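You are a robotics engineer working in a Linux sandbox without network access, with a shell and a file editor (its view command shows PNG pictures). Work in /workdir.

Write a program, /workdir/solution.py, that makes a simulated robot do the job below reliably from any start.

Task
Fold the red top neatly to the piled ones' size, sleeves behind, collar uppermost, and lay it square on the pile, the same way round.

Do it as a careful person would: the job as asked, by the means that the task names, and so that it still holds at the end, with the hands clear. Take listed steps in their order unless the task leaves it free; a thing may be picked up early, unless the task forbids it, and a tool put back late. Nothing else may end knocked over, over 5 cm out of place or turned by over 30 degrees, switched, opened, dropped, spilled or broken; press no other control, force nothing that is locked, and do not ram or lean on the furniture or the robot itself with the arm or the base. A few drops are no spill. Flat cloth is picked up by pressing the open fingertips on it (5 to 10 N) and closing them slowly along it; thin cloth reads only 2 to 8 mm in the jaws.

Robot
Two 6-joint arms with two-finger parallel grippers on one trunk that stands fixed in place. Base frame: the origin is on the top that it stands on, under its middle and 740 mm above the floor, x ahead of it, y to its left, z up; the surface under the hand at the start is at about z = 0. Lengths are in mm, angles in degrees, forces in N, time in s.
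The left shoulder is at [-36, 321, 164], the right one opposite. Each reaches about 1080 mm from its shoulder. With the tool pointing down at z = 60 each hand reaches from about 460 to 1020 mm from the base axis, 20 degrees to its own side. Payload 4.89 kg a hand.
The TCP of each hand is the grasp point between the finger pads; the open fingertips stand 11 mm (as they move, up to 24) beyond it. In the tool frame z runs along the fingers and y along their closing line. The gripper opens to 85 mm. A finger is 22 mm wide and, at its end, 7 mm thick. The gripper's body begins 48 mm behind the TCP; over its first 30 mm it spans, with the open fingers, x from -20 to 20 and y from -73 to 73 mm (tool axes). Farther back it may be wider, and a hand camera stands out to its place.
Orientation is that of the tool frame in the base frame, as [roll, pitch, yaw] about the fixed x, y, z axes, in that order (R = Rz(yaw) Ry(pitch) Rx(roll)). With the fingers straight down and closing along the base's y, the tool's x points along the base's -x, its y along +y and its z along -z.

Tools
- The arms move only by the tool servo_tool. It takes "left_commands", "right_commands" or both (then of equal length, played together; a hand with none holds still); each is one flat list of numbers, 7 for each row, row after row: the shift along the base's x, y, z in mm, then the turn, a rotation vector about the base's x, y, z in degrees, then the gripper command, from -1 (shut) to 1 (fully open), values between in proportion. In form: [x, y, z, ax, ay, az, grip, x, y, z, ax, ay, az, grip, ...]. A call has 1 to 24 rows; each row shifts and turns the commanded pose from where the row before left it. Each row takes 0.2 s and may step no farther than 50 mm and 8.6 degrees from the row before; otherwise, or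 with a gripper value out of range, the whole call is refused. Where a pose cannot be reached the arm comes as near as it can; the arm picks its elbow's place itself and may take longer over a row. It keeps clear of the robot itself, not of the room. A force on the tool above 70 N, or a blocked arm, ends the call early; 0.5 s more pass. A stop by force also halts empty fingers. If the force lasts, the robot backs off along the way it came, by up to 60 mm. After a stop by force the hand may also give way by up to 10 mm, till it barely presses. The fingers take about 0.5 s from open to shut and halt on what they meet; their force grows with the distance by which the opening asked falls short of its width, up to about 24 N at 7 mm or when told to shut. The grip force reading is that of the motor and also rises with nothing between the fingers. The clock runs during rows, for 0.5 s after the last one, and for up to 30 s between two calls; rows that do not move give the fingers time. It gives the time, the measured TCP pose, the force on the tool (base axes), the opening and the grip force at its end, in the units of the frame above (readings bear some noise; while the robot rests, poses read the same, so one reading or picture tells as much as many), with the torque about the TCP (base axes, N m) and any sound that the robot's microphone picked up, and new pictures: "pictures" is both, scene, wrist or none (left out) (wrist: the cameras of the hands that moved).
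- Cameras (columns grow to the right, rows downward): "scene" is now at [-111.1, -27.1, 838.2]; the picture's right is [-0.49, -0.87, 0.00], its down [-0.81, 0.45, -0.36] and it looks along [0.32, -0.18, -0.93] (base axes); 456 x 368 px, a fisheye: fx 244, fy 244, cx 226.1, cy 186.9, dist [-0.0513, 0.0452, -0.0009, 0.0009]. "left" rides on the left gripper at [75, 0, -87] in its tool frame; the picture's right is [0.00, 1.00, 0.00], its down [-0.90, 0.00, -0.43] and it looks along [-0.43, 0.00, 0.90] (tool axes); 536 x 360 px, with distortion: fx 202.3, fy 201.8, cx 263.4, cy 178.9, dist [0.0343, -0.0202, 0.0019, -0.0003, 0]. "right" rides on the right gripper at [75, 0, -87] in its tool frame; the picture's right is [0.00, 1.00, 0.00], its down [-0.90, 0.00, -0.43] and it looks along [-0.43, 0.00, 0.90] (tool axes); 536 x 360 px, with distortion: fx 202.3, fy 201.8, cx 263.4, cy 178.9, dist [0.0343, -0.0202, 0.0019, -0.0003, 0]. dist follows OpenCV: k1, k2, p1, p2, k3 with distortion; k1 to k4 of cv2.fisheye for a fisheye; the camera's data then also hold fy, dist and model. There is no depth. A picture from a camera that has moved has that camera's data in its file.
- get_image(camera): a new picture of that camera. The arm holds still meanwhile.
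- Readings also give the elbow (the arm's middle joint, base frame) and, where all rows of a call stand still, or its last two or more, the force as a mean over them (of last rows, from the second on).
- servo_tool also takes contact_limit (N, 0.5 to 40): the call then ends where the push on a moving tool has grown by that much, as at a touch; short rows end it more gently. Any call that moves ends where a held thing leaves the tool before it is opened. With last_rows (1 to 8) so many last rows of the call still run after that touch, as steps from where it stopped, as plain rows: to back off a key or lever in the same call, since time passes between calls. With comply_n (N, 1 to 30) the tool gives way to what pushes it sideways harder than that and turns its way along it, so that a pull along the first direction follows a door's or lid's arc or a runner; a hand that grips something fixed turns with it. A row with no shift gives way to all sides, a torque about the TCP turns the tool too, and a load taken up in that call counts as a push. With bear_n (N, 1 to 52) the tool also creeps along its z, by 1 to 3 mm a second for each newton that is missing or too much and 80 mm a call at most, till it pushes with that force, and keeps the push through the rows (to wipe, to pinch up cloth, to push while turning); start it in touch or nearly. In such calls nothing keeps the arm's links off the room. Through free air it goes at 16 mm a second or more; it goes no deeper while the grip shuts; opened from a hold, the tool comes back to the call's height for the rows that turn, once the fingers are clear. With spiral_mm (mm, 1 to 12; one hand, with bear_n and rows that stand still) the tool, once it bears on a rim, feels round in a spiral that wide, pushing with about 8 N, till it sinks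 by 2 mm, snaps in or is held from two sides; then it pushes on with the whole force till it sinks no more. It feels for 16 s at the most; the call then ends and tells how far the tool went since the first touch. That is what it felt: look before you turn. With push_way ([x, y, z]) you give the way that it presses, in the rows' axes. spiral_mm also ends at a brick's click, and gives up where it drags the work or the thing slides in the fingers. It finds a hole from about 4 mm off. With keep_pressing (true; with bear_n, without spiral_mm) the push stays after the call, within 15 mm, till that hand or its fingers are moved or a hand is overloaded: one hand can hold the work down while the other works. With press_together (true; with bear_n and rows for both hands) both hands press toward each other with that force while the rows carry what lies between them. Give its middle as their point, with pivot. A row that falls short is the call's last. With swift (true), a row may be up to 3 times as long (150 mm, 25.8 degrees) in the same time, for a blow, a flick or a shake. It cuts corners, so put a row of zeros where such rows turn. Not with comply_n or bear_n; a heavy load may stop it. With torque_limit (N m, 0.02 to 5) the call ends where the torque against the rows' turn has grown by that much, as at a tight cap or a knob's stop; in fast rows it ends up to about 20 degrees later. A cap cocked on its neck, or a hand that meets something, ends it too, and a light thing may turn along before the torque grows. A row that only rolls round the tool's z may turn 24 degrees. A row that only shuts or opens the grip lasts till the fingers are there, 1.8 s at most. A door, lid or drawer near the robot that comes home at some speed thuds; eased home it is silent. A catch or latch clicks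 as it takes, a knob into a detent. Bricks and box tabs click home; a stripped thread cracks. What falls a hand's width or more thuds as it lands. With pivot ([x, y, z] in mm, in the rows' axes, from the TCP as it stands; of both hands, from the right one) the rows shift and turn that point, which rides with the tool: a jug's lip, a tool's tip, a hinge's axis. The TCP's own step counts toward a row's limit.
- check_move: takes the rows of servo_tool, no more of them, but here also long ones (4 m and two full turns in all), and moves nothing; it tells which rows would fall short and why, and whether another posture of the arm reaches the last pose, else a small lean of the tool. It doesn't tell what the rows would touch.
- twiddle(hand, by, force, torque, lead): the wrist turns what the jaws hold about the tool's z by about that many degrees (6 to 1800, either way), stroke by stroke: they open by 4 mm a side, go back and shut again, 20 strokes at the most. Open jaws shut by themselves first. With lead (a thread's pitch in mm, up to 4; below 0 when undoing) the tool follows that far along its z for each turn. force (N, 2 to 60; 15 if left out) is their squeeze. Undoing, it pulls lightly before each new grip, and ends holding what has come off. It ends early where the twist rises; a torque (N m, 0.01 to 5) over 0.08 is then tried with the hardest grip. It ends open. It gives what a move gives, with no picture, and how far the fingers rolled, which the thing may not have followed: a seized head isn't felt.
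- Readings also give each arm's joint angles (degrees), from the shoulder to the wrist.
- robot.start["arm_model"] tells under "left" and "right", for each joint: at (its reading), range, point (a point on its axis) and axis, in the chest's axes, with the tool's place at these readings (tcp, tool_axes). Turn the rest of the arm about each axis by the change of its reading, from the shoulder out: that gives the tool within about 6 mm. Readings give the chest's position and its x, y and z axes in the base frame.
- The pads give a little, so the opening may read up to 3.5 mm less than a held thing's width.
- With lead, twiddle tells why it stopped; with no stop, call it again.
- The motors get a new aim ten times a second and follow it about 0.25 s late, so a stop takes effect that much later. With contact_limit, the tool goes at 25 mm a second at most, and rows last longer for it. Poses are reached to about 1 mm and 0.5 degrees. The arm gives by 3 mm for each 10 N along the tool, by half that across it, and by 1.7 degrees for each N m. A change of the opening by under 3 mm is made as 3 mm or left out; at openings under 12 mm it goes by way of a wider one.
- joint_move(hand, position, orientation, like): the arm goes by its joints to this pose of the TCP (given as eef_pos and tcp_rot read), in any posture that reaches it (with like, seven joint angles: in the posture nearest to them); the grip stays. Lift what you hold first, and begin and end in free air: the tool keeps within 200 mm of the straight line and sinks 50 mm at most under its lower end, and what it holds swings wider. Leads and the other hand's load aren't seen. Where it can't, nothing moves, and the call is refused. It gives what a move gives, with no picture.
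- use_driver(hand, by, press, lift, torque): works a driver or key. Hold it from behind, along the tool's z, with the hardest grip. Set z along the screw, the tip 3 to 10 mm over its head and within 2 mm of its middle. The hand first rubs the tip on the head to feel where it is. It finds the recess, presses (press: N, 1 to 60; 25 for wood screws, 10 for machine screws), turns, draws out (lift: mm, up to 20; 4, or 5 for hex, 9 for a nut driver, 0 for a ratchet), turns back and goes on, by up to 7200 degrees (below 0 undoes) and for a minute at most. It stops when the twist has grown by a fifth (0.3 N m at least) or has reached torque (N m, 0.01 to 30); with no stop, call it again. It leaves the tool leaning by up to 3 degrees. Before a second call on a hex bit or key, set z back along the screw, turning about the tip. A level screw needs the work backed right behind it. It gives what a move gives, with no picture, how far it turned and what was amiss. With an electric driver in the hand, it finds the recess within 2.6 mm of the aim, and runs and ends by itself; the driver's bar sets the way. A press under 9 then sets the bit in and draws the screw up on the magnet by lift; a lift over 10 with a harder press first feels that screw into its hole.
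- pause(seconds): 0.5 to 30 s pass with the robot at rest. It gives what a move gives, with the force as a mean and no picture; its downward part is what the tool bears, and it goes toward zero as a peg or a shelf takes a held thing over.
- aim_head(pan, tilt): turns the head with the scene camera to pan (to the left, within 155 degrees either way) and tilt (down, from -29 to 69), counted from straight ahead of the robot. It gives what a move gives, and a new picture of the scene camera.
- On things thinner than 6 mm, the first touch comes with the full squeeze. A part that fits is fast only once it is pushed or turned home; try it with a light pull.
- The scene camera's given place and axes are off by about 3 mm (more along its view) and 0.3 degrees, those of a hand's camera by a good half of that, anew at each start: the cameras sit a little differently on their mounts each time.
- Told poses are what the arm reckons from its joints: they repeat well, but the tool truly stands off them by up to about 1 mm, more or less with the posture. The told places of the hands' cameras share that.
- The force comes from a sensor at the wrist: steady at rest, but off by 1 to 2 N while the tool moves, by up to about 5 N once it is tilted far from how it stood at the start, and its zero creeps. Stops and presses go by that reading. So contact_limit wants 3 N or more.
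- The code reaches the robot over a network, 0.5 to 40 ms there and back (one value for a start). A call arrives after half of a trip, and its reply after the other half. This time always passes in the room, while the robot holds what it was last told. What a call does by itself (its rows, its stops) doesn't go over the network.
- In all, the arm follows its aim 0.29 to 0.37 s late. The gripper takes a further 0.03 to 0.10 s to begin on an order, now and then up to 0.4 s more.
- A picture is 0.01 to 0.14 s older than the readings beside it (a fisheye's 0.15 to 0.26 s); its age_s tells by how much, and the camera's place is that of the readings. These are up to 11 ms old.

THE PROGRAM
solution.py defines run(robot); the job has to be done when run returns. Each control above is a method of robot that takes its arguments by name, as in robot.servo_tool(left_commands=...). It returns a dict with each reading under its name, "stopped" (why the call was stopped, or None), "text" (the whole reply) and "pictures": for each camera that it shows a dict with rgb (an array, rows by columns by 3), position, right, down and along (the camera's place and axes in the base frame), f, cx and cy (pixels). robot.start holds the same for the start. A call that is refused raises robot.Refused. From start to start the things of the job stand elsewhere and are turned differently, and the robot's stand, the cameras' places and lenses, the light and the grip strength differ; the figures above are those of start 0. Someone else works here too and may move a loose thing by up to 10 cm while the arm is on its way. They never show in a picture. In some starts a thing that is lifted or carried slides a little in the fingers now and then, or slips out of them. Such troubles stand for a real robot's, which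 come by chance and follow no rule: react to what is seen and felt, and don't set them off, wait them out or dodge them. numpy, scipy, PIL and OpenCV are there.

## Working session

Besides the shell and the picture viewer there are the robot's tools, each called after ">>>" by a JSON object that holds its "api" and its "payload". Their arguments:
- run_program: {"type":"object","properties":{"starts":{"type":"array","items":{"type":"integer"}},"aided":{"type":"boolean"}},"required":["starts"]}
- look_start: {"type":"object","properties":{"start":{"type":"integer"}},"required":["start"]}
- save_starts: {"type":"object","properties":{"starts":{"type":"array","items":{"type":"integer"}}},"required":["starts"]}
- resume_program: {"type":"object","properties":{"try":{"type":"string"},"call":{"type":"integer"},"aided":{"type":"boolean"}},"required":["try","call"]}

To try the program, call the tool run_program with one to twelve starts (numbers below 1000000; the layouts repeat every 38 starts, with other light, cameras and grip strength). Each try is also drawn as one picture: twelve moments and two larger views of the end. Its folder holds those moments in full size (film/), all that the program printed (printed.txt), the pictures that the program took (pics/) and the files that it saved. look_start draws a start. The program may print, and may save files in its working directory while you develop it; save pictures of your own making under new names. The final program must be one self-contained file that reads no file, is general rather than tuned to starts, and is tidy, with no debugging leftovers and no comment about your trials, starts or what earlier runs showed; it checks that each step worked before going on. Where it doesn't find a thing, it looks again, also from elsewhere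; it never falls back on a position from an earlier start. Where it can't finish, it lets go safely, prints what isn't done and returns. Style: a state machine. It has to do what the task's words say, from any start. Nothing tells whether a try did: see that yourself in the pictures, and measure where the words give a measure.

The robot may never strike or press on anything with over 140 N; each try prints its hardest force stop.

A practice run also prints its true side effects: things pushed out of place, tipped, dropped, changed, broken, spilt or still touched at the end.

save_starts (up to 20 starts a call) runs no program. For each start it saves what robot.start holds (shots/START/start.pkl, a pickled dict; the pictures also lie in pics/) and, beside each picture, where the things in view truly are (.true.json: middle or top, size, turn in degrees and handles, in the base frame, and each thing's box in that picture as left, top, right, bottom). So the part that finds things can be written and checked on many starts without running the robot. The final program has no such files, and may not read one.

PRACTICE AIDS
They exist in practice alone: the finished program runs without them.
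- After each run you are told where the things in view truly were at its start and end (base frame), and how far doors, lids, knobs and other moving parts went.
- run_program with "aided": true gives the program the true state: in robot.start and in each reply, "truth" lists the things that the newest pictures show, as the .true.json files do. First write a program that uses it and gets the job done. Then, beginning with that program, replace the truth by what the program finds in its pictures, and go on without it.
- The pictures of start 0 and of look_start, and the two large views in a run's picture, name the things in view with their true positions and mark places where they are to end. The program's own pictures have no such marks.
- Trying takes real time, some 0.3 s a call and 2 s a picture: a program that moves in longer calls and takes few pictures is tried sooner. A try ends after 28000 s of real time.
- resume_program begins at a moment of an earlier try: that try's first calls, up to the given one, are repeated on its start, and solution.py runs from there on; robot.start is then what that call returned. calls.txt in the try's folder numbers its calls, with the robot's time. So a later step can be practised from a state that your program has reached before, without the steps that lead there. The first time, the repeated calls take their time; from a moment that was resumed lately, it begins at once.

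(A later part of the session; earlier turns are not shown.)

```bash
cd /workdir; cat src/c_see.py
```

```text
# ---------------------------------------------------------------- seeing

PILE_HEIGHT = 50.0
FINGER_ROW = 0.56  # below this share of a hand camera's picture the fingers are in the way


def project(camera, points):
    """Pixel columns and rows of points; far off the picture for those out of view."""
    ray = np.asarray(points, float) - camera['position']
    x, y, z = (ray @ np.asarray(camera[axis]) for axis in ('right', 'down', 'along'))
    k = camera['dist']
    if camera['model'] == 'fisheye':
        radius = np.hypot(x, y) + 1e-9
        angle = np.arctan2(radius, z)
        scale = angle * np.polyval([*k[3::-1], 1], angle ** 2) / radius
        u, v, visible = x * scale, y * scale, angle < 1.3
    else:
        x, y = x / np.maximum(z, 1), y / np.maximum(z, 1)
        r2 = np.minimum(x * x + y * y, 9)
        scale = np.polyval([k[4], k[1], k[0], 1], r2)
        u = x * scale + 2 * k[2] * x * y + k[3] * (r2 + 2 * x * x)
        v = y * scale + k[2] * (r2 + 2 * y * y) + 2 * k[3] * x * y
        visible = (z > 1) & (r2 < 3.3)
    return (np.where(visible, camera['cx'] + camera['f'] * u, -1e3).astype(np.float32),
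            np.where(visible, camera['cy'] + camera['fy'] * v, -1e3).astype(np.float32))


def open_view(arms, name):
    """The pixels of a camera that the robot does not hide."""
    camera = arms.look(name)
    clear = np.ones(camera['rgb'].shape[:2], np.uint8)
    if name != 'scene':
        clear[int(FINGER_ROW * len(clear)):] = 0
    links = [(part, ends[..., 0]) for hand in HANDS if hand != name for part, ends in arms.links(hand).items()]
    for part, ends in links + [(part, np.array(ends)) for part, ends in TRUNK.items()]:
        points = np.linspace(*ends, 14)
        for u, v, distance in zip(*project(camera, points), length(points - camera['position'])):
            if u > -900 and distance > 200:
                cv2.circle(clear, (int(u), int(v)), int(0.9 * RADIUS[part] * camera['f'] / distance), 0, -1)
    return clear


def tints(rgb):
    """Redness and blueness as log ratios to green, and the log of green."""
    red, green, blue = np.log(np.moveaxis(np.maximum(rgb, 0).astype(np.float32), -1, 0) + 4)
    return np.stack([red - green, blue - green, green], -1)


def table_tint(arms, name, clear):
    """The tints of the bare table in a camera's newest picture."""
    camera = arms.look(name)
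    xy = np.mgrid[-100:900:12, -500:500:12].reshape(2, -1).T
    xy = xy[arms.room.on_table(xy) > 20] if arms.room.edges else xy[length(xy - [150, 0]) < 260]
    u, v = (np.round(c).astype(int) for c in project(camera, np.c_[xy, np.zeros(len(xy))]))
    inside = (u >= 0) & (v >= 0) & (u < clear.shape[1]) & (v < clear.shape[0])
    u, v = u[inside], v[inside]
    samples = tints(camera['rgb'][v, u][clear[v, u] > 0])
    grey = samples[(abs(samples[:, 0] + 0.06) < 0.2) & (abs(samples[:, 1]) < 0.17)]
    return np.median(grey, 0) if len(grey) > 10 else np.array([-0.06, 0.0, 4.6])


class Sheet:
    """A camera's newest picture as seen from straight above, on a grid in a frame.

    Rows run along the frame and columns across it; tints are relative to the table."""

    def __init__(self, arms, name, frame, along, across, step, height=0.0):
        self.frame, self.step = frame, step
        self.along, self.across = np.arange(*along, step), np.arange(*across, step)
        self.xy = frame.place(self.along[:, None], self.across)
        camera, clear = arms.look(name), open_view(arms, name)
        pixels = project(camera, np.dstack([self.xy, np.full(self.xy.shape[:2], height)]))
        self.seen = cv2.remap(clear, *pixels, cv2.INTER_NEAREST) > 0
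        self.rgb = cv2.remap(camera['rgb'].astype(np.float32), *pixels, cv2.INTER_CUBIC)
        self.tint = tints(self.rgb) - table_tint(arms, name, clear)
        self.on_table = arms.room.on_table(self.xy) > 0 if arms.room.edges else self.seen
        self.in_front = (self.xy[..., 0] > -60) & (abs(self.xy[..., 1]) < 520)

    def filled_from(self, other):
        """Take what this view does not show from another view on the same grid."""
        self.tint = np.where(self.seen[..., None], self.tint, other.tint)
        self.rgb = np.where(self.seen[..., None], self.rgb, other.rgb)
        self.seen = self.seen | other.seen
        return self

    def smooth(self, sigma):
        return np.moveaxis(cv2.GaussianBlur(self.tint, (0, 0), max(sigma / self.step, 0.5)), -1, 0)

    def red(self):
        redness, blueness, _ = self.smooth(1.2)
        return self.largest((redness > 0.42) & (blueness > -0.22) & self.seen & self.on_table & self.in_front, 5)

    def blue(self):
        redness, blueness, _ = self.smooth(1.5)
        return self.largest((blueness > 0.16) & (redness < -0.05) & (redness > -0.6) & self.seen & self.on_table, 9)

    def disc(self, diameter):
        size = 2 * int(diameter / self.step / 2) + 1
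        return cv2.getStructuringElement(cv2.MORPH_ELLIPSE, (size, size))

    def broad(self, mask, width):
        """The parts of a region that are at least so wide."""
        return cv2.morphologyEx(mask.astype(np.uint8), cv2.MORPH_OPEN, self.disc(width)) > 0

    def largest(self, mask, speck):
        mask = cv2.morphologyEx(mask.astype(np.uint8), cv2.MORPH_CLOSE, self.disc(speck))
        labels, count = ndimage.label(self.broad(mask, speck))
        if not count:
            return labels > 0
        return ndimage.binary_fill_holes(labels == np.bincount(labels.flat)[1:].argmax() + 1)

    def read(self, image, xy):
        """The values of an image on this grid at places on the table."""
        cells = (self.frame.local(xy) - [self.along[0], self.across[0]]) / self.step
        return ndimage.map_coordinates(image.astype(np.float32), np.moveaxis(cells, -1, 0), order=1)

    def area(self, mask):
        return mask.sum() * self.step ** 2

    def outline(self, mask):
        """The border of a region as points one step apart, anticlockwise seen from above."""
        contour = max(cv2.findContours(mask.astype(np.uint8), cv2.RETR_EXTERNAL, cv2.CHAIN_APPROX_NONE)[0], key=len)
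        points = ndimage.gaussian_filter1d(self.xy[contour[:, 0, 1], contour[:, 0, 0]], 1.0, axis=0, mode='wrap')
        points = np.r_[points, points[:1]]
        run = np.r_[0, np.cumsum(length(np.diff(points, axis=0)))]
        return np.column_stack([np.interp(np.arange(0, run[-1], self.step), run, c) for c in points.T])


BASE = Frame(np.zeros(2), 0.0)


def overview(arms, height=0.0):
    return Sheet(arms, 'scene', BASE, (-400, 1000), (-900, 700), 4, height)


def find_edges(sheet):
    """The table's edges, from its wooden rim and from the bright window that stands behind one of them."""
    redness, blueness, brightness = sheet.smooth(2)
    wood = (redness > 0.14) & (redness < 0.7) & (blueness < -0.13) & sheet.seen
    window = sheet.broad((brightness > 0.3) & (abs(redness + 0.05) < 0.16) & sheet.seen, 70)
    bare = (abs(redness) < 0.13) & (abs(blueness) < 0.11) & sheet.seen & ~window
    sill = abs(ndimage.distance_transform_edt(~window) * sheet.step - 12) < 5
    rows, columns = np.nonzero(wood & ~sheet.broad(wood, 38) | sill & sheet.seen)
    nearest = np.where(sill[rows, columns], 300, 10)  # what is bright and nearer than that is an arm

    def shifted(image, shift):
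        i, j = np.round(shift / sheet.step).astype(int)
        return image[np.clip(rows + i, 0, image.shape[0] - 1), np.clip(columns + j, 0, image.shape[1] - 1)]

    def rim(angle):
        normal = toward(angle)
        offsets = sheet.xy[rows, columns] @ normal
        votes = shifted(bare, -32 * normal) & shifted(bare, -64 * normal) & (offsets > nearest)
        counts = ndimage.uniform_filter1d(np.bincount((offsets[votes] / 4).astype(int), minlength=4) * 3.0, 3)
        return counts.max(), 4 * counts.argmax() + 2, votes & (abs(offsets - 4 * counts.argmax()) < 14)

    first = max(np.arange(0, 360, 0.5), key=lambda angle: rim(angle)[0])
    edges, light = [], []
    for angle in first + np.arange(0, 360, 90):
        count, offset, votes = rim(angle)
        if count > 110:
            edges.append(Edge(toward(angle), offset - 4.0))
            light.append(shifted(window, 70 * toward(angle))[votes].mean())
            note('edge', round(wrap(angle)), offset, round(count), round(100 * light[-1]))  #D
    if edges and max(light) > 0.65:
        edges[int(np.argmax(light))].walled = True
    return edges


def find_spindle(sheet):
    """Where the spindle of the brush stand rises from its teal plate; None without a stand."""
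    redness, blueness, _ = sheet.smooth(3)
    plate = sheet.largest((redness < -0.45) & (abs(blueness) < 0.2) & sheet.seen & sheet.on_table, 12)
    if sheet.area(plate) > 3000:
        return np.array(cv2.minAreaRect(sheet.xy[plate].astype(np.float32))[0])
    return None


def pan_limit(hand, spindle):
    """How far a shoulder may swing inward before it meets the spindle."""
    if spindle is not None:
        away = spindle * [1, SIDE[hand]] - ARM_BASE[:2]
        if length(away) < SHOULDER_SWEEP and away[0] < 0:
            return heading(-away[::-1]) - 17.5
    return FREE_PAN


def fit_rectangle(sheet, mask, near):
    """Frame, length and width of the rectangle that fits a region, headed within 45 degrees of `near`."""
    border = sheet.outline(mask)
    rough = cv2.minAreaRect(border.astype(np.float32))
    frame = Frame(np.array(rough[0]), wrap(rough[2], near, 90))
    for _ in range(2):
        local = frame.local(border)
        half, sides, slopes = abs(local).max(0), [], []
        for axis, sign in itertools.product((0, 1), (-1, 1)):
            on = (sign * local[:, axis] > 0.4 * half[axis]) & (abs(local[:, 1 - axis]) < 0.7 * half[1 - axis])
            if on.sum() < 5:
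                return frame, 2 * half[0], 2 * half[1]
            sides.append(np.median(local[on, axis]))
            slopes.append(np.polyfit(local[on, 1 - axis], local[on, axis], 1)[0] * (2 * axis - 1))
        frame = frame.moved((sides[0] + sides[1]) / 2, (sides[2] + sides[3]) / 2, np.degrees(np.median(slopes)))
    return frame, sides[1] - sides[0] + sheet.step, sides[3] - sides[2] + sheet.step


def find_seam(sheet, frame, alongs, aside, radii, half):
    """The clearest thin arc whose lowest point lies so far along the frame and at most `aside` off it: how dark
    it is, how much darker than the band above it the cloth is beyond that band, and how far across it lies."""
    light = cv2.GaussianBlur(np.log(np.maximum(sheet.rgb, 0).sum(-1) + 10), (0, 0), 1.25 / sheet.step)
    along, across, radius = (grid.reshape(-1, 1) for grid in np.meshgrid(alongs, np.arange(-aside, aside + 1, 3), radii))
    angle = np.linspace(-half, half, 25) / radius
    below, on, above, band, beyond = (
        sheet.read(light, frame.place(along + radius - (radius - off) * np.cos(angle), across + (radius - off) * np.sin(angle)))
        for off in (-4.5, 0, 4.5, 10, 20))
    darkness = np.clip(np.minimum(above, below) - on, -0.04, 0.04).mean(1)
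    best = darkness.argmax()
    note('   seam', 1000 * darkness.max(), *[g[darkness.argmax(), 0] for g in (along, across, radius)], 1000 * (band - beyond)[best, 6:-6].mean())  #D
    return darkness[best], (band - beyond)[best, 6:-6].mean(), across[best, 0]


def find_pile(sheet, near):
    """The top of the pile, headed toward its collar, and how much clearer that is than any other side."""
    mask = sheet.blue()
    if not 24000 < sheet.area(mask) < 52000:
        return None, 0.0
    frame, *size = fit_rectangle(sheet, mask, near)
    seams = [find_seam(sheet, frame.moved(turn=90 * quarter), np.arange(18, 44, 1.5), 12, (46, 52, 58), 36)[0]
             for quarter in range(4)]
    quarter = int(np.argmax(seams))
    pile = Pile(frame.moved(turn=90 * quarter), size[quarter % 2], size[1 - quarter % 2], PILE_HEIGHT)
    return pile, seams[quarter] - sorted(seams)[-2]


def find_tip(sheet, mask, away):
    """Where to pinch the end of the cloth that lies farthest from `away`, its heading, and the end."""
    points = sheet.xy[mask]
    end = points[length(points - away).argmax()]
    near, farther = (points[length(points - end) < reach].mean(0) for reach in (48, 110))
    return near, heading(farther - near), end


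def find_hanging_body(camera, middle, sideways):
    """The body that hangs between the hands: its offset from their middle, its width and its depth."""
    across, drop = np.arange(-300, 301, 3.0), np.arange(75, 400, 3.0)
    points = middle + across[:, None] * sideways - drop[:, None, None] * [0, 0, 1]
    tint = cv2.GaussianBlur(tints(cv2.remap(camera['rgb'], *project(camera, points), cv2.INTER_LINEAR)), (0, 0), 1)
    central = abs(across) < 40
    redness, _, brightness = np.moveaxis(tint - np.median(tint[:20, central], (0, 1)), -1, 0)
    cloth = (abs(redness) < 0.3) & (abs(brightness) < 0.42) & (tint[..., 0] > 0.3)
    cloth = cv2.morphologyEx(cloth.astype(np.uint8), cv2.MORPH_CLOSE, np.ones((7, 1), np.uint8))
    depths = drop[0] + 3 * np.cumprod(cloth, 0).sum(0)
    depth = np.median(depths[central])
    body = across[abs(depths - depth) < 35]
    return (np.median(body), 3.0 * len(body), depth) if len(body) else (0.0, 0.0, depth)


def find_corners(sheet, mask, leg=36.0):
    """The outward corners of a region's border, with its directions before and after each."""
    border = sheet.outline(mask)
    count = int(leg / sheet.step)
    before, after = border - np.roll(border, count, 0), np.roll(border, -count, 0) - border
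    turn = wrap(np.degrees(np.arctan2(after[:, 1], after[:, 0]) - np.arctan2(before[:, 1], before[:, 0])))
    peaks = np.flatnonzero((turn == ndimage.maximum_filter1d(turn, count, mode='wrap')) & (turn > 32))
    return border, peaks, turn


def find_hem(sheet, mask):
    """The hem as a frame in its middle that heads into the cloth, its width, and how ill it fits."""
    border, peaks, turn = find_corners(sheet, mask)
    best = None
    for i, j in itertools.permutations(peaks, 2):
        width = length(border[j] - border[i])
        run = (j - i) % len(border)
        if not 0.68 * HEM_WIDTH < width < 1.1 * HEM_WIDTH or run * sheet.step > 1.35 * width:
            continue
        frame = Frame((border[i] + border[j]) / 2, heading(border[j] - border[i]) + 90)
        edge = frame.local(np.roll(border, -i, 0)[:run])
        misfit = (((width - HEM_WIDTH) / 18) ** 2 + np.mean(edge[:, 0] ** 2) / 150
                  + ((turn[i] - 82) / 28) ** 2 + ((turn[j] - 82) / 28) ** 2)
        if best is None or misfit < best[2]:
            best = frame, width, misfit
    return best


def border_run(sheet, mask, frame, across, reach):
    """How far the region runs on along the frame from its origin, at places across it."""
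    along = np.arange(0, reach, 1.0)
    inside = sheet.read(mask, frame.place(along[:, None], across)) > 0.5
    return np.cumprod(inside, 0).sum(0).astype(float)


def side_edges(sheet, mask, frame, along):
    """How far the region reaches to the left and to the right, at places along the frame."""
    return np.array([border_run(sheet, mask, frame.moved(turn=90 * side), -side * along, 220) for side in (1, -1)])


def end_edge(sheet, mask, frame, start, across, way=1):
    """Where the region ends, going from `start` forward (1) or back (-1) along the frame."""
    return start + way * border_run(sheet, mask, frame.moved(start, turn=90 - 90 * way), way * np.asarray(across), 220)


def find_neck(sheet, mask, start):
    """The place between the collar's tips, some way along `start`; straight ahead if the tips don't show."""
    across = np.arange(-84, 85, 3.0)
    shape = np.where(abs(across) < 50, -16 * (1 - (across / 50) ** 2), -0.55 * np.maximum(abs(across) - 54, 0))
    fits = {}
    for shift in range(-46, 47, 2):
        above = border_run(sheet, mask, start, across + shift, 200) - shape
        slope, top = np.polyfit(across, above, 1)
        fits[shift] = np.std(above - np.clip(slope, -0.2, 0.2) * across), top
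    shift = min(fits, key=fits.get)
    note('   tips', shift, fits[shift][0], fits[0][0])  #D
    shift = shift if fits[shift][0] < 4.7 else 0
    return start.place(fits[shift][1], shift), fits[shift][0]


def find_collar(sheet, mask, neck):
    """How far across the frame the collar lies, if it shows its front: a deep seam, the band above it
    and the opening above that."""
    bottom = np.median(end_edge(sheet, mask, neck, -70, np.arange(-12, 13, 3.0)))
    seam, opening, across = find_seam(sheet, neck.moved(bottom), np.arange(-66, -25, 1.0), 36, (66, 76, 88), 44)
    return across if seam > 0.015 and opening > 0.04 else None


def overhang(sheet, mask, frame, size):
    """How far the region sticks out of a rectangle."""
    return (abs(frame.local(sheet.outline(mask))) - np.array(size) / 2).max()
```

```bash
cd /workdir; sed -n 1,340p src/d_job.py
```

```text
# ---------------------------------------------------------------- the job

HEM_GRIP = 21.0                  # from a hem corner to the middle of the pinch
HEM_CREASE, ARMPIT_CREASE, SHOULDER_CREASE = 87.0, 86.0, 91.0  # from the middle of the body to where a side is folded
SHOULDER_GRIP, FOLD_GRIP = 65.0, 62.0  # from the middle of the body to the hands
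SHOULDER_BITE, FOLD_BITE = 28.0, 39.0  # how far from its edge the cloth is pinched
SIZE_LIMIT, STICK_OUT_LIMIT = 25.0, 15.0
TRIES, PINCHES = 8, 3


def natural_side(frame):
    """+1 if the left hand works best on the frame's left, else -1."""
    return 1 if toward(frame.heading + 90) @ toward(80) > 0 else -1


def hem_hand(frame):
    """The hand that works best at the near end of the frame while the other works at the far end."""
    return LEFT if frame.axes[0] @ toward(80) < 0 else RIGHT


def patch(along, across, room, weight=1.0):
    """Needs of free space for a rectangle."""
    return [(a, c, room, weight) for a in np.linspace(*along, 6) for c in np.linspace(*across, 4)]


def abreast(frame, along, half, height=0.0, **details):
    """Both hands side by side, closing along the frame; the left one at `half` across it."""
    return {hand: Way(at(frame.place(along, SIDE[hand] * half), height), frame.heading + 90, **details)
            for hand in HANDS}


def edge_grip(xy, inward, width):
    """A pinch whose inner fingertip stays at `xy` while the outer one scoops up the cloth's edge."""
    slide = width / 2 * toward(inward)
    return Way(at(xy - slide, 0.5), inward + 90, LEVEL, width, slide=slide)


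def end_grips(sheet, mask, frame, start, half, bite):
    """Pinches side by side at the end of the cloth that lies ahead of `start`, and how far along they shut."""
    across = np.array([SIDE[hand] * half for hand in HANDS])
    alongs = np.min([end_edge(sheet, mask, frame, start, across + off) for off in (-7, 0, 7)], 0) - bite
    return {hand: edge_grip(frame.place(along, off), frame.heading + 180, bite + 22)
            for hand, along, off in zip(HANDS, alongs, across)}, alongs.mean()


def paired(start, moves):
    """Tracks that carry cloth between both hands, which turn with the line that joins them.

    `start` and `moves` are poses of both hands; the line never turns through the way in which the arms would cross."""
    def line(pose):
        span = pose[LEFT].point - pose[RIGHT].point
        return np.r_[(pose[LEFT].point + pose[RIGHT].point) / 2, length(span) / 2, wrap(heading(span), 80)]

    tracks = {hand: [start[hand]] for hand in HANDS}
    for before, after in zip([start, *moves], moves):
        parts = 1 + int(abs(line(after)[4] - line(before)[4]) / 25)
        for part in range(1, parts + 1):
            *middle, half, angle = line(before) + (line(after) - line(before)) * part / parts
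            for hand in HANDS:
                way = after[hand] if part == parts else Way(None, 0, speed=after[hand].speed, rows=0)
                tracks[hand].append(replace(way, point=middle + at(SIDE[hand] * half * toward(angle), 0),
                                            yaw=start[hand].yaw + angle - line(start)[4]))
    return tracks


def sweep(frame, half, steps, floor=0.0):
    """Poses of both hands, passed without a stop, from (along, height, speed)."""
    return [abreast(frame, along, half, floor + height, speed=speed, rows=0) for along, height, speed in steps]


class Job:
    """The state machine: each state does one step, checks it and names the next."""

    def __init__(self, robot):
        self.room = Room()
        self.arms = Arms(robot, self.room)
        self.places, self.chosen = None, {}
        self.spindle = None
        self.side = 1           # of the lane, for the left hand
        self.holder = RIGHT     # the hand that took hold last
        self.hang = 0.0         # the length of cloth between the hands
        self.passes = self.misses = 0
        self.open_sides = []    # of the body, still to be folded in
        self.laid = self.body = self.package = None

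    # ---- where the steps are done

    def place(self, name, *arguments, **options):
        if name not in self.chosen:
            self.chosen[name], cost = self.places.choose(*arguments, **options)
            note('place', name, self.chosen[name].origin, self.chosen[name].heading, round(cost))  #D
        return self.chosen[name]

    def trail_place(self):
        """Where the holding hand trails the cloth's free end onto the table, in sight and in reach of the other."""
        holder = self.holder
        return self.place(
            'trail ' + holder, patch((-50, 140), (-50, 50), 45) + patch((140, 300), (-50, 50), 20, 0.2),
            90 * SIDE[holder] + np.arange(-37.5, 31, 7.5),
            lambda frame: [{OTHER[holder]: Way(at(frame.place(along), height), frame.heading, LEVEL, 60)}
                           for along, height in ((0, 0), (0, 60), (150, 0))]
            + [{holder: Way(at(frame.place(along), height), frame.heading, ANY)}
               for along, height in ((-150, 780), (380, 350), (380, 530))],
            lambda xy, angle: (length(xy - [180, -110 * SIDE[holder]]) / 70) ** 2, tries=4)

    def hem_place(self):
        """Where the hem is set down from the cuffs; the frame heads toward the hands."""
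        return self.place(
            'hem', patch((-15, 130), (-145, 145), 55, 0.5) + patch((130, 240), (-240, 240), 10, 0.15),
            np.r_[150:211:10.0, -30:31:10.0],
            lambda frame: [abreast(frame, 10, 120 * natural_side(frame), lean=LEVEL, width=45),
                           abreast(frame, -60, 445 * natural_side(frame), 400),
                           abreast(frame, 120, 445 * natural_side(frame), 170),
                           abreast(frame, 210, 175 * natural_side(frame), 65)],
            lambda xy, angle: 6.0 * (toward(angle)[0] > 0))

    def lane(self):
        """Where the top is laid flat; the frame runs from the hem to the collar."""
        if 'lane' not in self.chosen:
            self.chosen['lane'] = self.choose_lane(self.side)[0]
        return self.chosen['lane']

    def choose_lane(self, side):
        def poses(frame):
            low = hem_hand(frame)
            return [abreast(frame, 20, 120 * side, 22), abreast(frame, 40, 120 * side, 100),
                    abreast(frame, 580, 120 * side, 540), abreast(frame, 105, SHOULDER_GRIP * side, 30),
                    abreast(frame, 290, FOLD_GRIP * side, lean=LEVEL, width=60),
                    abreast(frame, BODY_LENGTH - 15, SHOULDER_GRIP * side, lean=LEVEL, width=40),
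                    *({low: edge_grip(frame.place(22, 126 * edge), frame.heading - 90 * edge, 36).raised(height),
                       OTHER[low]: Way(at(frame.place(480, 130 * edge), height), frame.heading, LEVEL, 64)}
                      for edge in (1, -1) for height in (0, 60))]

        lane, cost = self.places.choose(
            patch((0, 120), (-142, 142), 25) + patch((120, BODY_LENGTH), (-165, 165), 12, 0.7)
            + patch((BODY_LENGTH, 490), (-165, 165), 22, 0.5),
            [angle for angle in np.arange(-180, 180, 7.5) if natural_side(Frame(np.zeros(2), angle)) == side],
            poses, tries=10)
        note('place lane', side, lane.origin, lane.heading, round(cost))  #D
        return lane, cost

    # ---- looking

    def close_view(self, frame, along, across, distance, step=2.0, height=3.0):
        """A sheet of a part of the table from a free hand's camera, filled in from the head's."""
        arms = self.arms
        hand = LEFT if RIGHT in arms.holding else RIGHT
        wide = across[1] - across[0] > along[1] - along[0]
        goals = {hand: arms.view(hand, at(frame.place(np.mean(along), np.mean(across)), height), distance,
                                 frame.heading + (0 if wide else 90))}
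        arms.travel(goals if arms.holding else {**goals, LEFT: arms.rest(LEFT)}, 'both')
        along, across = (np.add(span, [-70 * step, 70 * step]) for span in (along, across))
        return Sheet(arms, hand, frame, along, across, step, height).filled_from(
            Sheet(arms, 'scene', frame, along, across, step, height))

    def look_at_pile(self):
        """Find the pile anew, and which way its collar points."""
        arms, room = self.arms, self.room
        sheet = overview(arms, 42)
        if sheet.area(sheet.blue()) < 9000:
            raise Setback('the pile is not to be seen')
        frame = fit_rectangle(sheet, sheet.blue(), 0)[0]
        for distance, turn in ((270, 0), (220, 90)):
            sheet = self.close_view(frame.moved(turn=turn), (-100, 100), (-101, 101), distance, 1.0, 42)
            pile, clearness = find_pile(sheet, frame.heading)
            note('pile', pile, 1000 * clearness)  #D
            snap('pile', sheet)  #D
            if clearness > 0.012:
                room.pile = pile
                return
        raise Setback('the collar of the pile is not to be seen')

    def watch_pile(self):
        """If the head sees that the pile has been moved, choose the places of work anew."""
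        pile, sheet = self.room.pile, overview(self.arms, 42)
        mask = sheet.blue()
        if sheet.area(mask) > 0.85 * pile.length * pile.width and np.mean(pile.distance(sheet.xy[mask]) > 20) > 0.05:
            pile.frame = fit_rectangle(sheet, mask, pile.frame.heading)[0]
            note('PILE MOVED', pile)  #D
            self.places, self.chosen = Places(self.room), {}

    def flat_view(self, frame):
        """The top that lies in the lane."""
        sheet = self.close_view(frame, (0, 500), (-170, 170), 420)
        snap('flat', sheet)  #D
        return sheet, sheet.red()

    def crease(self, side):
        """How far from the middle a side is creased, at the armpit and at the shoulder."""
        along, across = (210, 370), sorted((side * 50, side * 150))
        sheet = Sheet(self.arms, 'scene', self.body, along, across, 2, 8)
        if sheet.seen.mean() < 0.97:
            sheet = self.close_view(self.body, along, across, 270, 1.5, 8)
        edges = 56 + side_edges(sheet, sheet.red(), self.body.moved(across=56 * side), np.arange(220, 361, 10.0))[int(side < 0)]
        snap('crease', sheet if sheet.step < 2 else Sheet(self.arms, 'scene', self.body, (0, 450), (-250, 250), 2, 8))  #D
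        note('   edges', sheet.step, edges)  #D
        return np.array([np.median(edges[:5]), np.median(edges[-5:])])

    # ---- states: getting ready

    def survey(self):
        """Find the table's edges and what stands in the way of the shoulders."""
        arms, room = self.arms, self.room
        arms.park()
        for pan in (-12, 15, -40):
            arms.aim_head(pan, 69)
            room.edges = find_edges(overview(arms))
            if len(room.edges) >= 2:
                break
        else:
            raise Setback('the edges of the table are not to be seen')
        self.look_for_spindle()
        return self.clear_shoulder if room.pan_limit[LEFT] < 70 else self.choose_places

    def look_for_spindle(self):
        self.spindle = find_spindle(overview(self.arms, 15))
        self.room.pan_limit = {hand: pan_limit(hand, self.spindle) for hand in HANDS}
        note('spindle', self.spindle, self.room.pan_limit)  #D

    def clear_shoulder(self):
        """The left shoulder would knock the brush stand: slide that a little farther off, by its spindle."""
        arms = self.arms
        away = self.spindle - ARM_BASE[:2]
        shift = at(away * ((SHOULDER_SWEEP + 21) / length(away) - 1), 0)
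        grip = Way(at(self.spindle - 10 * toward(-10), 41), 170.0, 40 * toward(-10), 46.0, 25)
        moved = replace(grip, point=grip.point + shift, width=0, speed=12)
        arms.travel({LEFT: Way(at(ARM_BASE[:2] + 450 * toward(50), 330), 0.0, (0.0, 0.0), OPEN),
                     RIGHT: grip.raised(125)})
        grip, moved = (replace(way, yaw=arms.here[RIGHT].yaw) for way in (grip, moved))
        arms.run({RIGHT: [grip, replace(grip, width=0)]}, 'both')
        if 4 < arms.opening(RIGHT) < 20:
            arms.run({RIGHT: [moved]})
        opened = replace(arms.here[RIGHT], width=34, speed=48)
        arms.run({RIGHT: [opened, opened.raised(125)]})
        arms.park(pictures='scene')
        self.look_for_spindle()
        return self.choose_places

    def choose_places(self):
        """Read the pile, and see which hand will have to hold which side of the top there."""
        self.look_at_pile()
        self.places, self.chosen = Places(self.room), {}
        pile, options = self.room.pile, []
        for side in (1, -1):
            cost = sum(plan_tracks(self.room, {hand: [way] for hand, way in pose.items()}, flips=(0, 180)).cost
                       for pose in sweep(pile.frame, -FOLD_GRIP * side, ((135, 145, 48), (-63, 16, 48)), pile.height))
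            if not options or cost < options[0][0]:
                lane, cramp = self.choose_lane(side)
                options.append((cost + cramp, side, lane))
            note('side cost', side, cost)  #D
        _, self.side, self.chosen['lane'] = min(options)
        note('side', self.side)  #D
        return self.take_heap

    # ---- states: shaking out

    def take_heap(self):
        """Pinch an outlying end of the heap."""
        arms, pile = self.arms, self.room.pile
        arms.park(pictures='scene')
        self.watch_pile()
        sheet = overview(arms, 12)
        mask = sheet.red()
        if sheet.area(mask) < 6000:
            raise Setback('the red top is not to be seen')
        border, peaks, _ = find_corners(sheet, mask)
        points = sheet.xy[mask]
        middle = points.mean(0)
        ends = sorted(border[peaks], key=lambda end: -length(end - middle))[:4] + [points[length(points - middle).argmin()]]
        options = []
        for end in ends:
            near = points[length(points - end) < 45].mean(0)
            grip = Way(at(near, 2 if pile.distance(near) > 0 else pile.height + 3), heading(near - end), LEVEL, 60)
            options += [(hand, grip, 8 * (SIDE[hand] != self.side) - length(end - middle) / 4) for hand in HANDS]
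        self.holder, self.passes = arms.pinch_any(options, (0, 180, 60, -60)), 0
        return self.hand_over

    def hand_over(self):
        """Let the cloth hang, trail its lowest end onto the table and pinch that with the other hand."""
        arms, holder, taker = self.arms, self.holder, OTHER[self.holder]
        place = self.trail_place()
        if taker in arms.holding:
            start = arms.here[holder]
            arms.carry({holder: [start.raised(max(220 - start.point[2], 1), lean=FREE, speed=80)]})
            self.bring_over_table(place.place(150), 0.5)
            arms.run({taker: [replace(arms.here[taker], width=60)]})
        arms.park([taker])
        height = 530 if self.passes else 350
        for _ in range(3):
            self.trail(place, height)
            sheet = Sheet(arms, 'scene', place, (-200, 480), (-190, 190), 3, 3)
            mask = sheet.red()
            grip, way, end = find_tip(sheet, mask, place.place(900)) if mask.any() else (None, None, place.place(210))
            snap('tip', sheet, grip is not None and [grip, end] or None)  #D
            note('tip', place.local(end), grip is not None and round(wrap(way - place.heading)), 'height', height)  #D
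            if -60 < place.local(end)[0] < 190:
                break
            height = np.clip(height + 40 - place.local(end)[0], 120, 720)
        else:
            raise Setback('the end of the cloth is not to be seen')
        self.hang = length(end - arms.here[holder].point[:2]) + height - 10
        note('hang', self.hang)  #D
        self.holder = arms.pinch_any([(taker, Way(at(grip, 1), way, LEVEL, 64), 0)])
        self.passes += 1
        if self.passes > 6:
            raise Setback('the cuffs were not found')
        return self.stretch if self.passes > 1 and self.hang > 700 else self.hand_over

    def trail(self, place, height):
        """Lift the cloth high, and come down on a slant so that its end trails on the table."""
        arms = self.arms
        start = arms.here[self.holder]
        arms.follow(min((arms.plan_on({self.holder: [
            start.raised(max(110 - start.point[2], 1), lean=ANY, speed=80, rows=0),
            Way(at((start.point[:2] + 2 * place.place(120)) / 3, max(450, start.point[2])), start.yaw + turn / 2, ANY,
                speed=90, rows=0),
            Way(at(place.place(-150), 780), start.yaw + turn, ANY, speed=90),
            Way(at(place.place(-150), 779), start.yaw + turn, ANY, rows=2),
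            Way(at(place.place(380), height), start.yaw + turn, ANY, speed=60),
            Way(at(place.place(380), height - 1), start.yaw + turn, ANY, rows=2)]}) for turn in (0, -80, 80)),
            key=lambda plan: plan.cost), 'scene')

    def bring_over_table(self, middle, share):
        """Draw the hands that hold cloth toward a place, so that nothing falls beside the table."""
        arms = self.arms
        tracks = {}
        for hand in arms.holding:
            way = arms.here[hand]
            offset = way.point[:2] - middle
            if length(offset) > 200:
                tracks[hand] = [replace(way, point=at(middle + offset * max(share, 180 / length(offset)), way.point[2]),
                                        lean=ANY, speed=90)]
        if tracks:
            with contextlib.suppress(NoRoom):
                arms.carry(tracks)

    def stretch(self):
        """Pull the cuffs apart so that the body hangs out, and set its hem down flat."""
```

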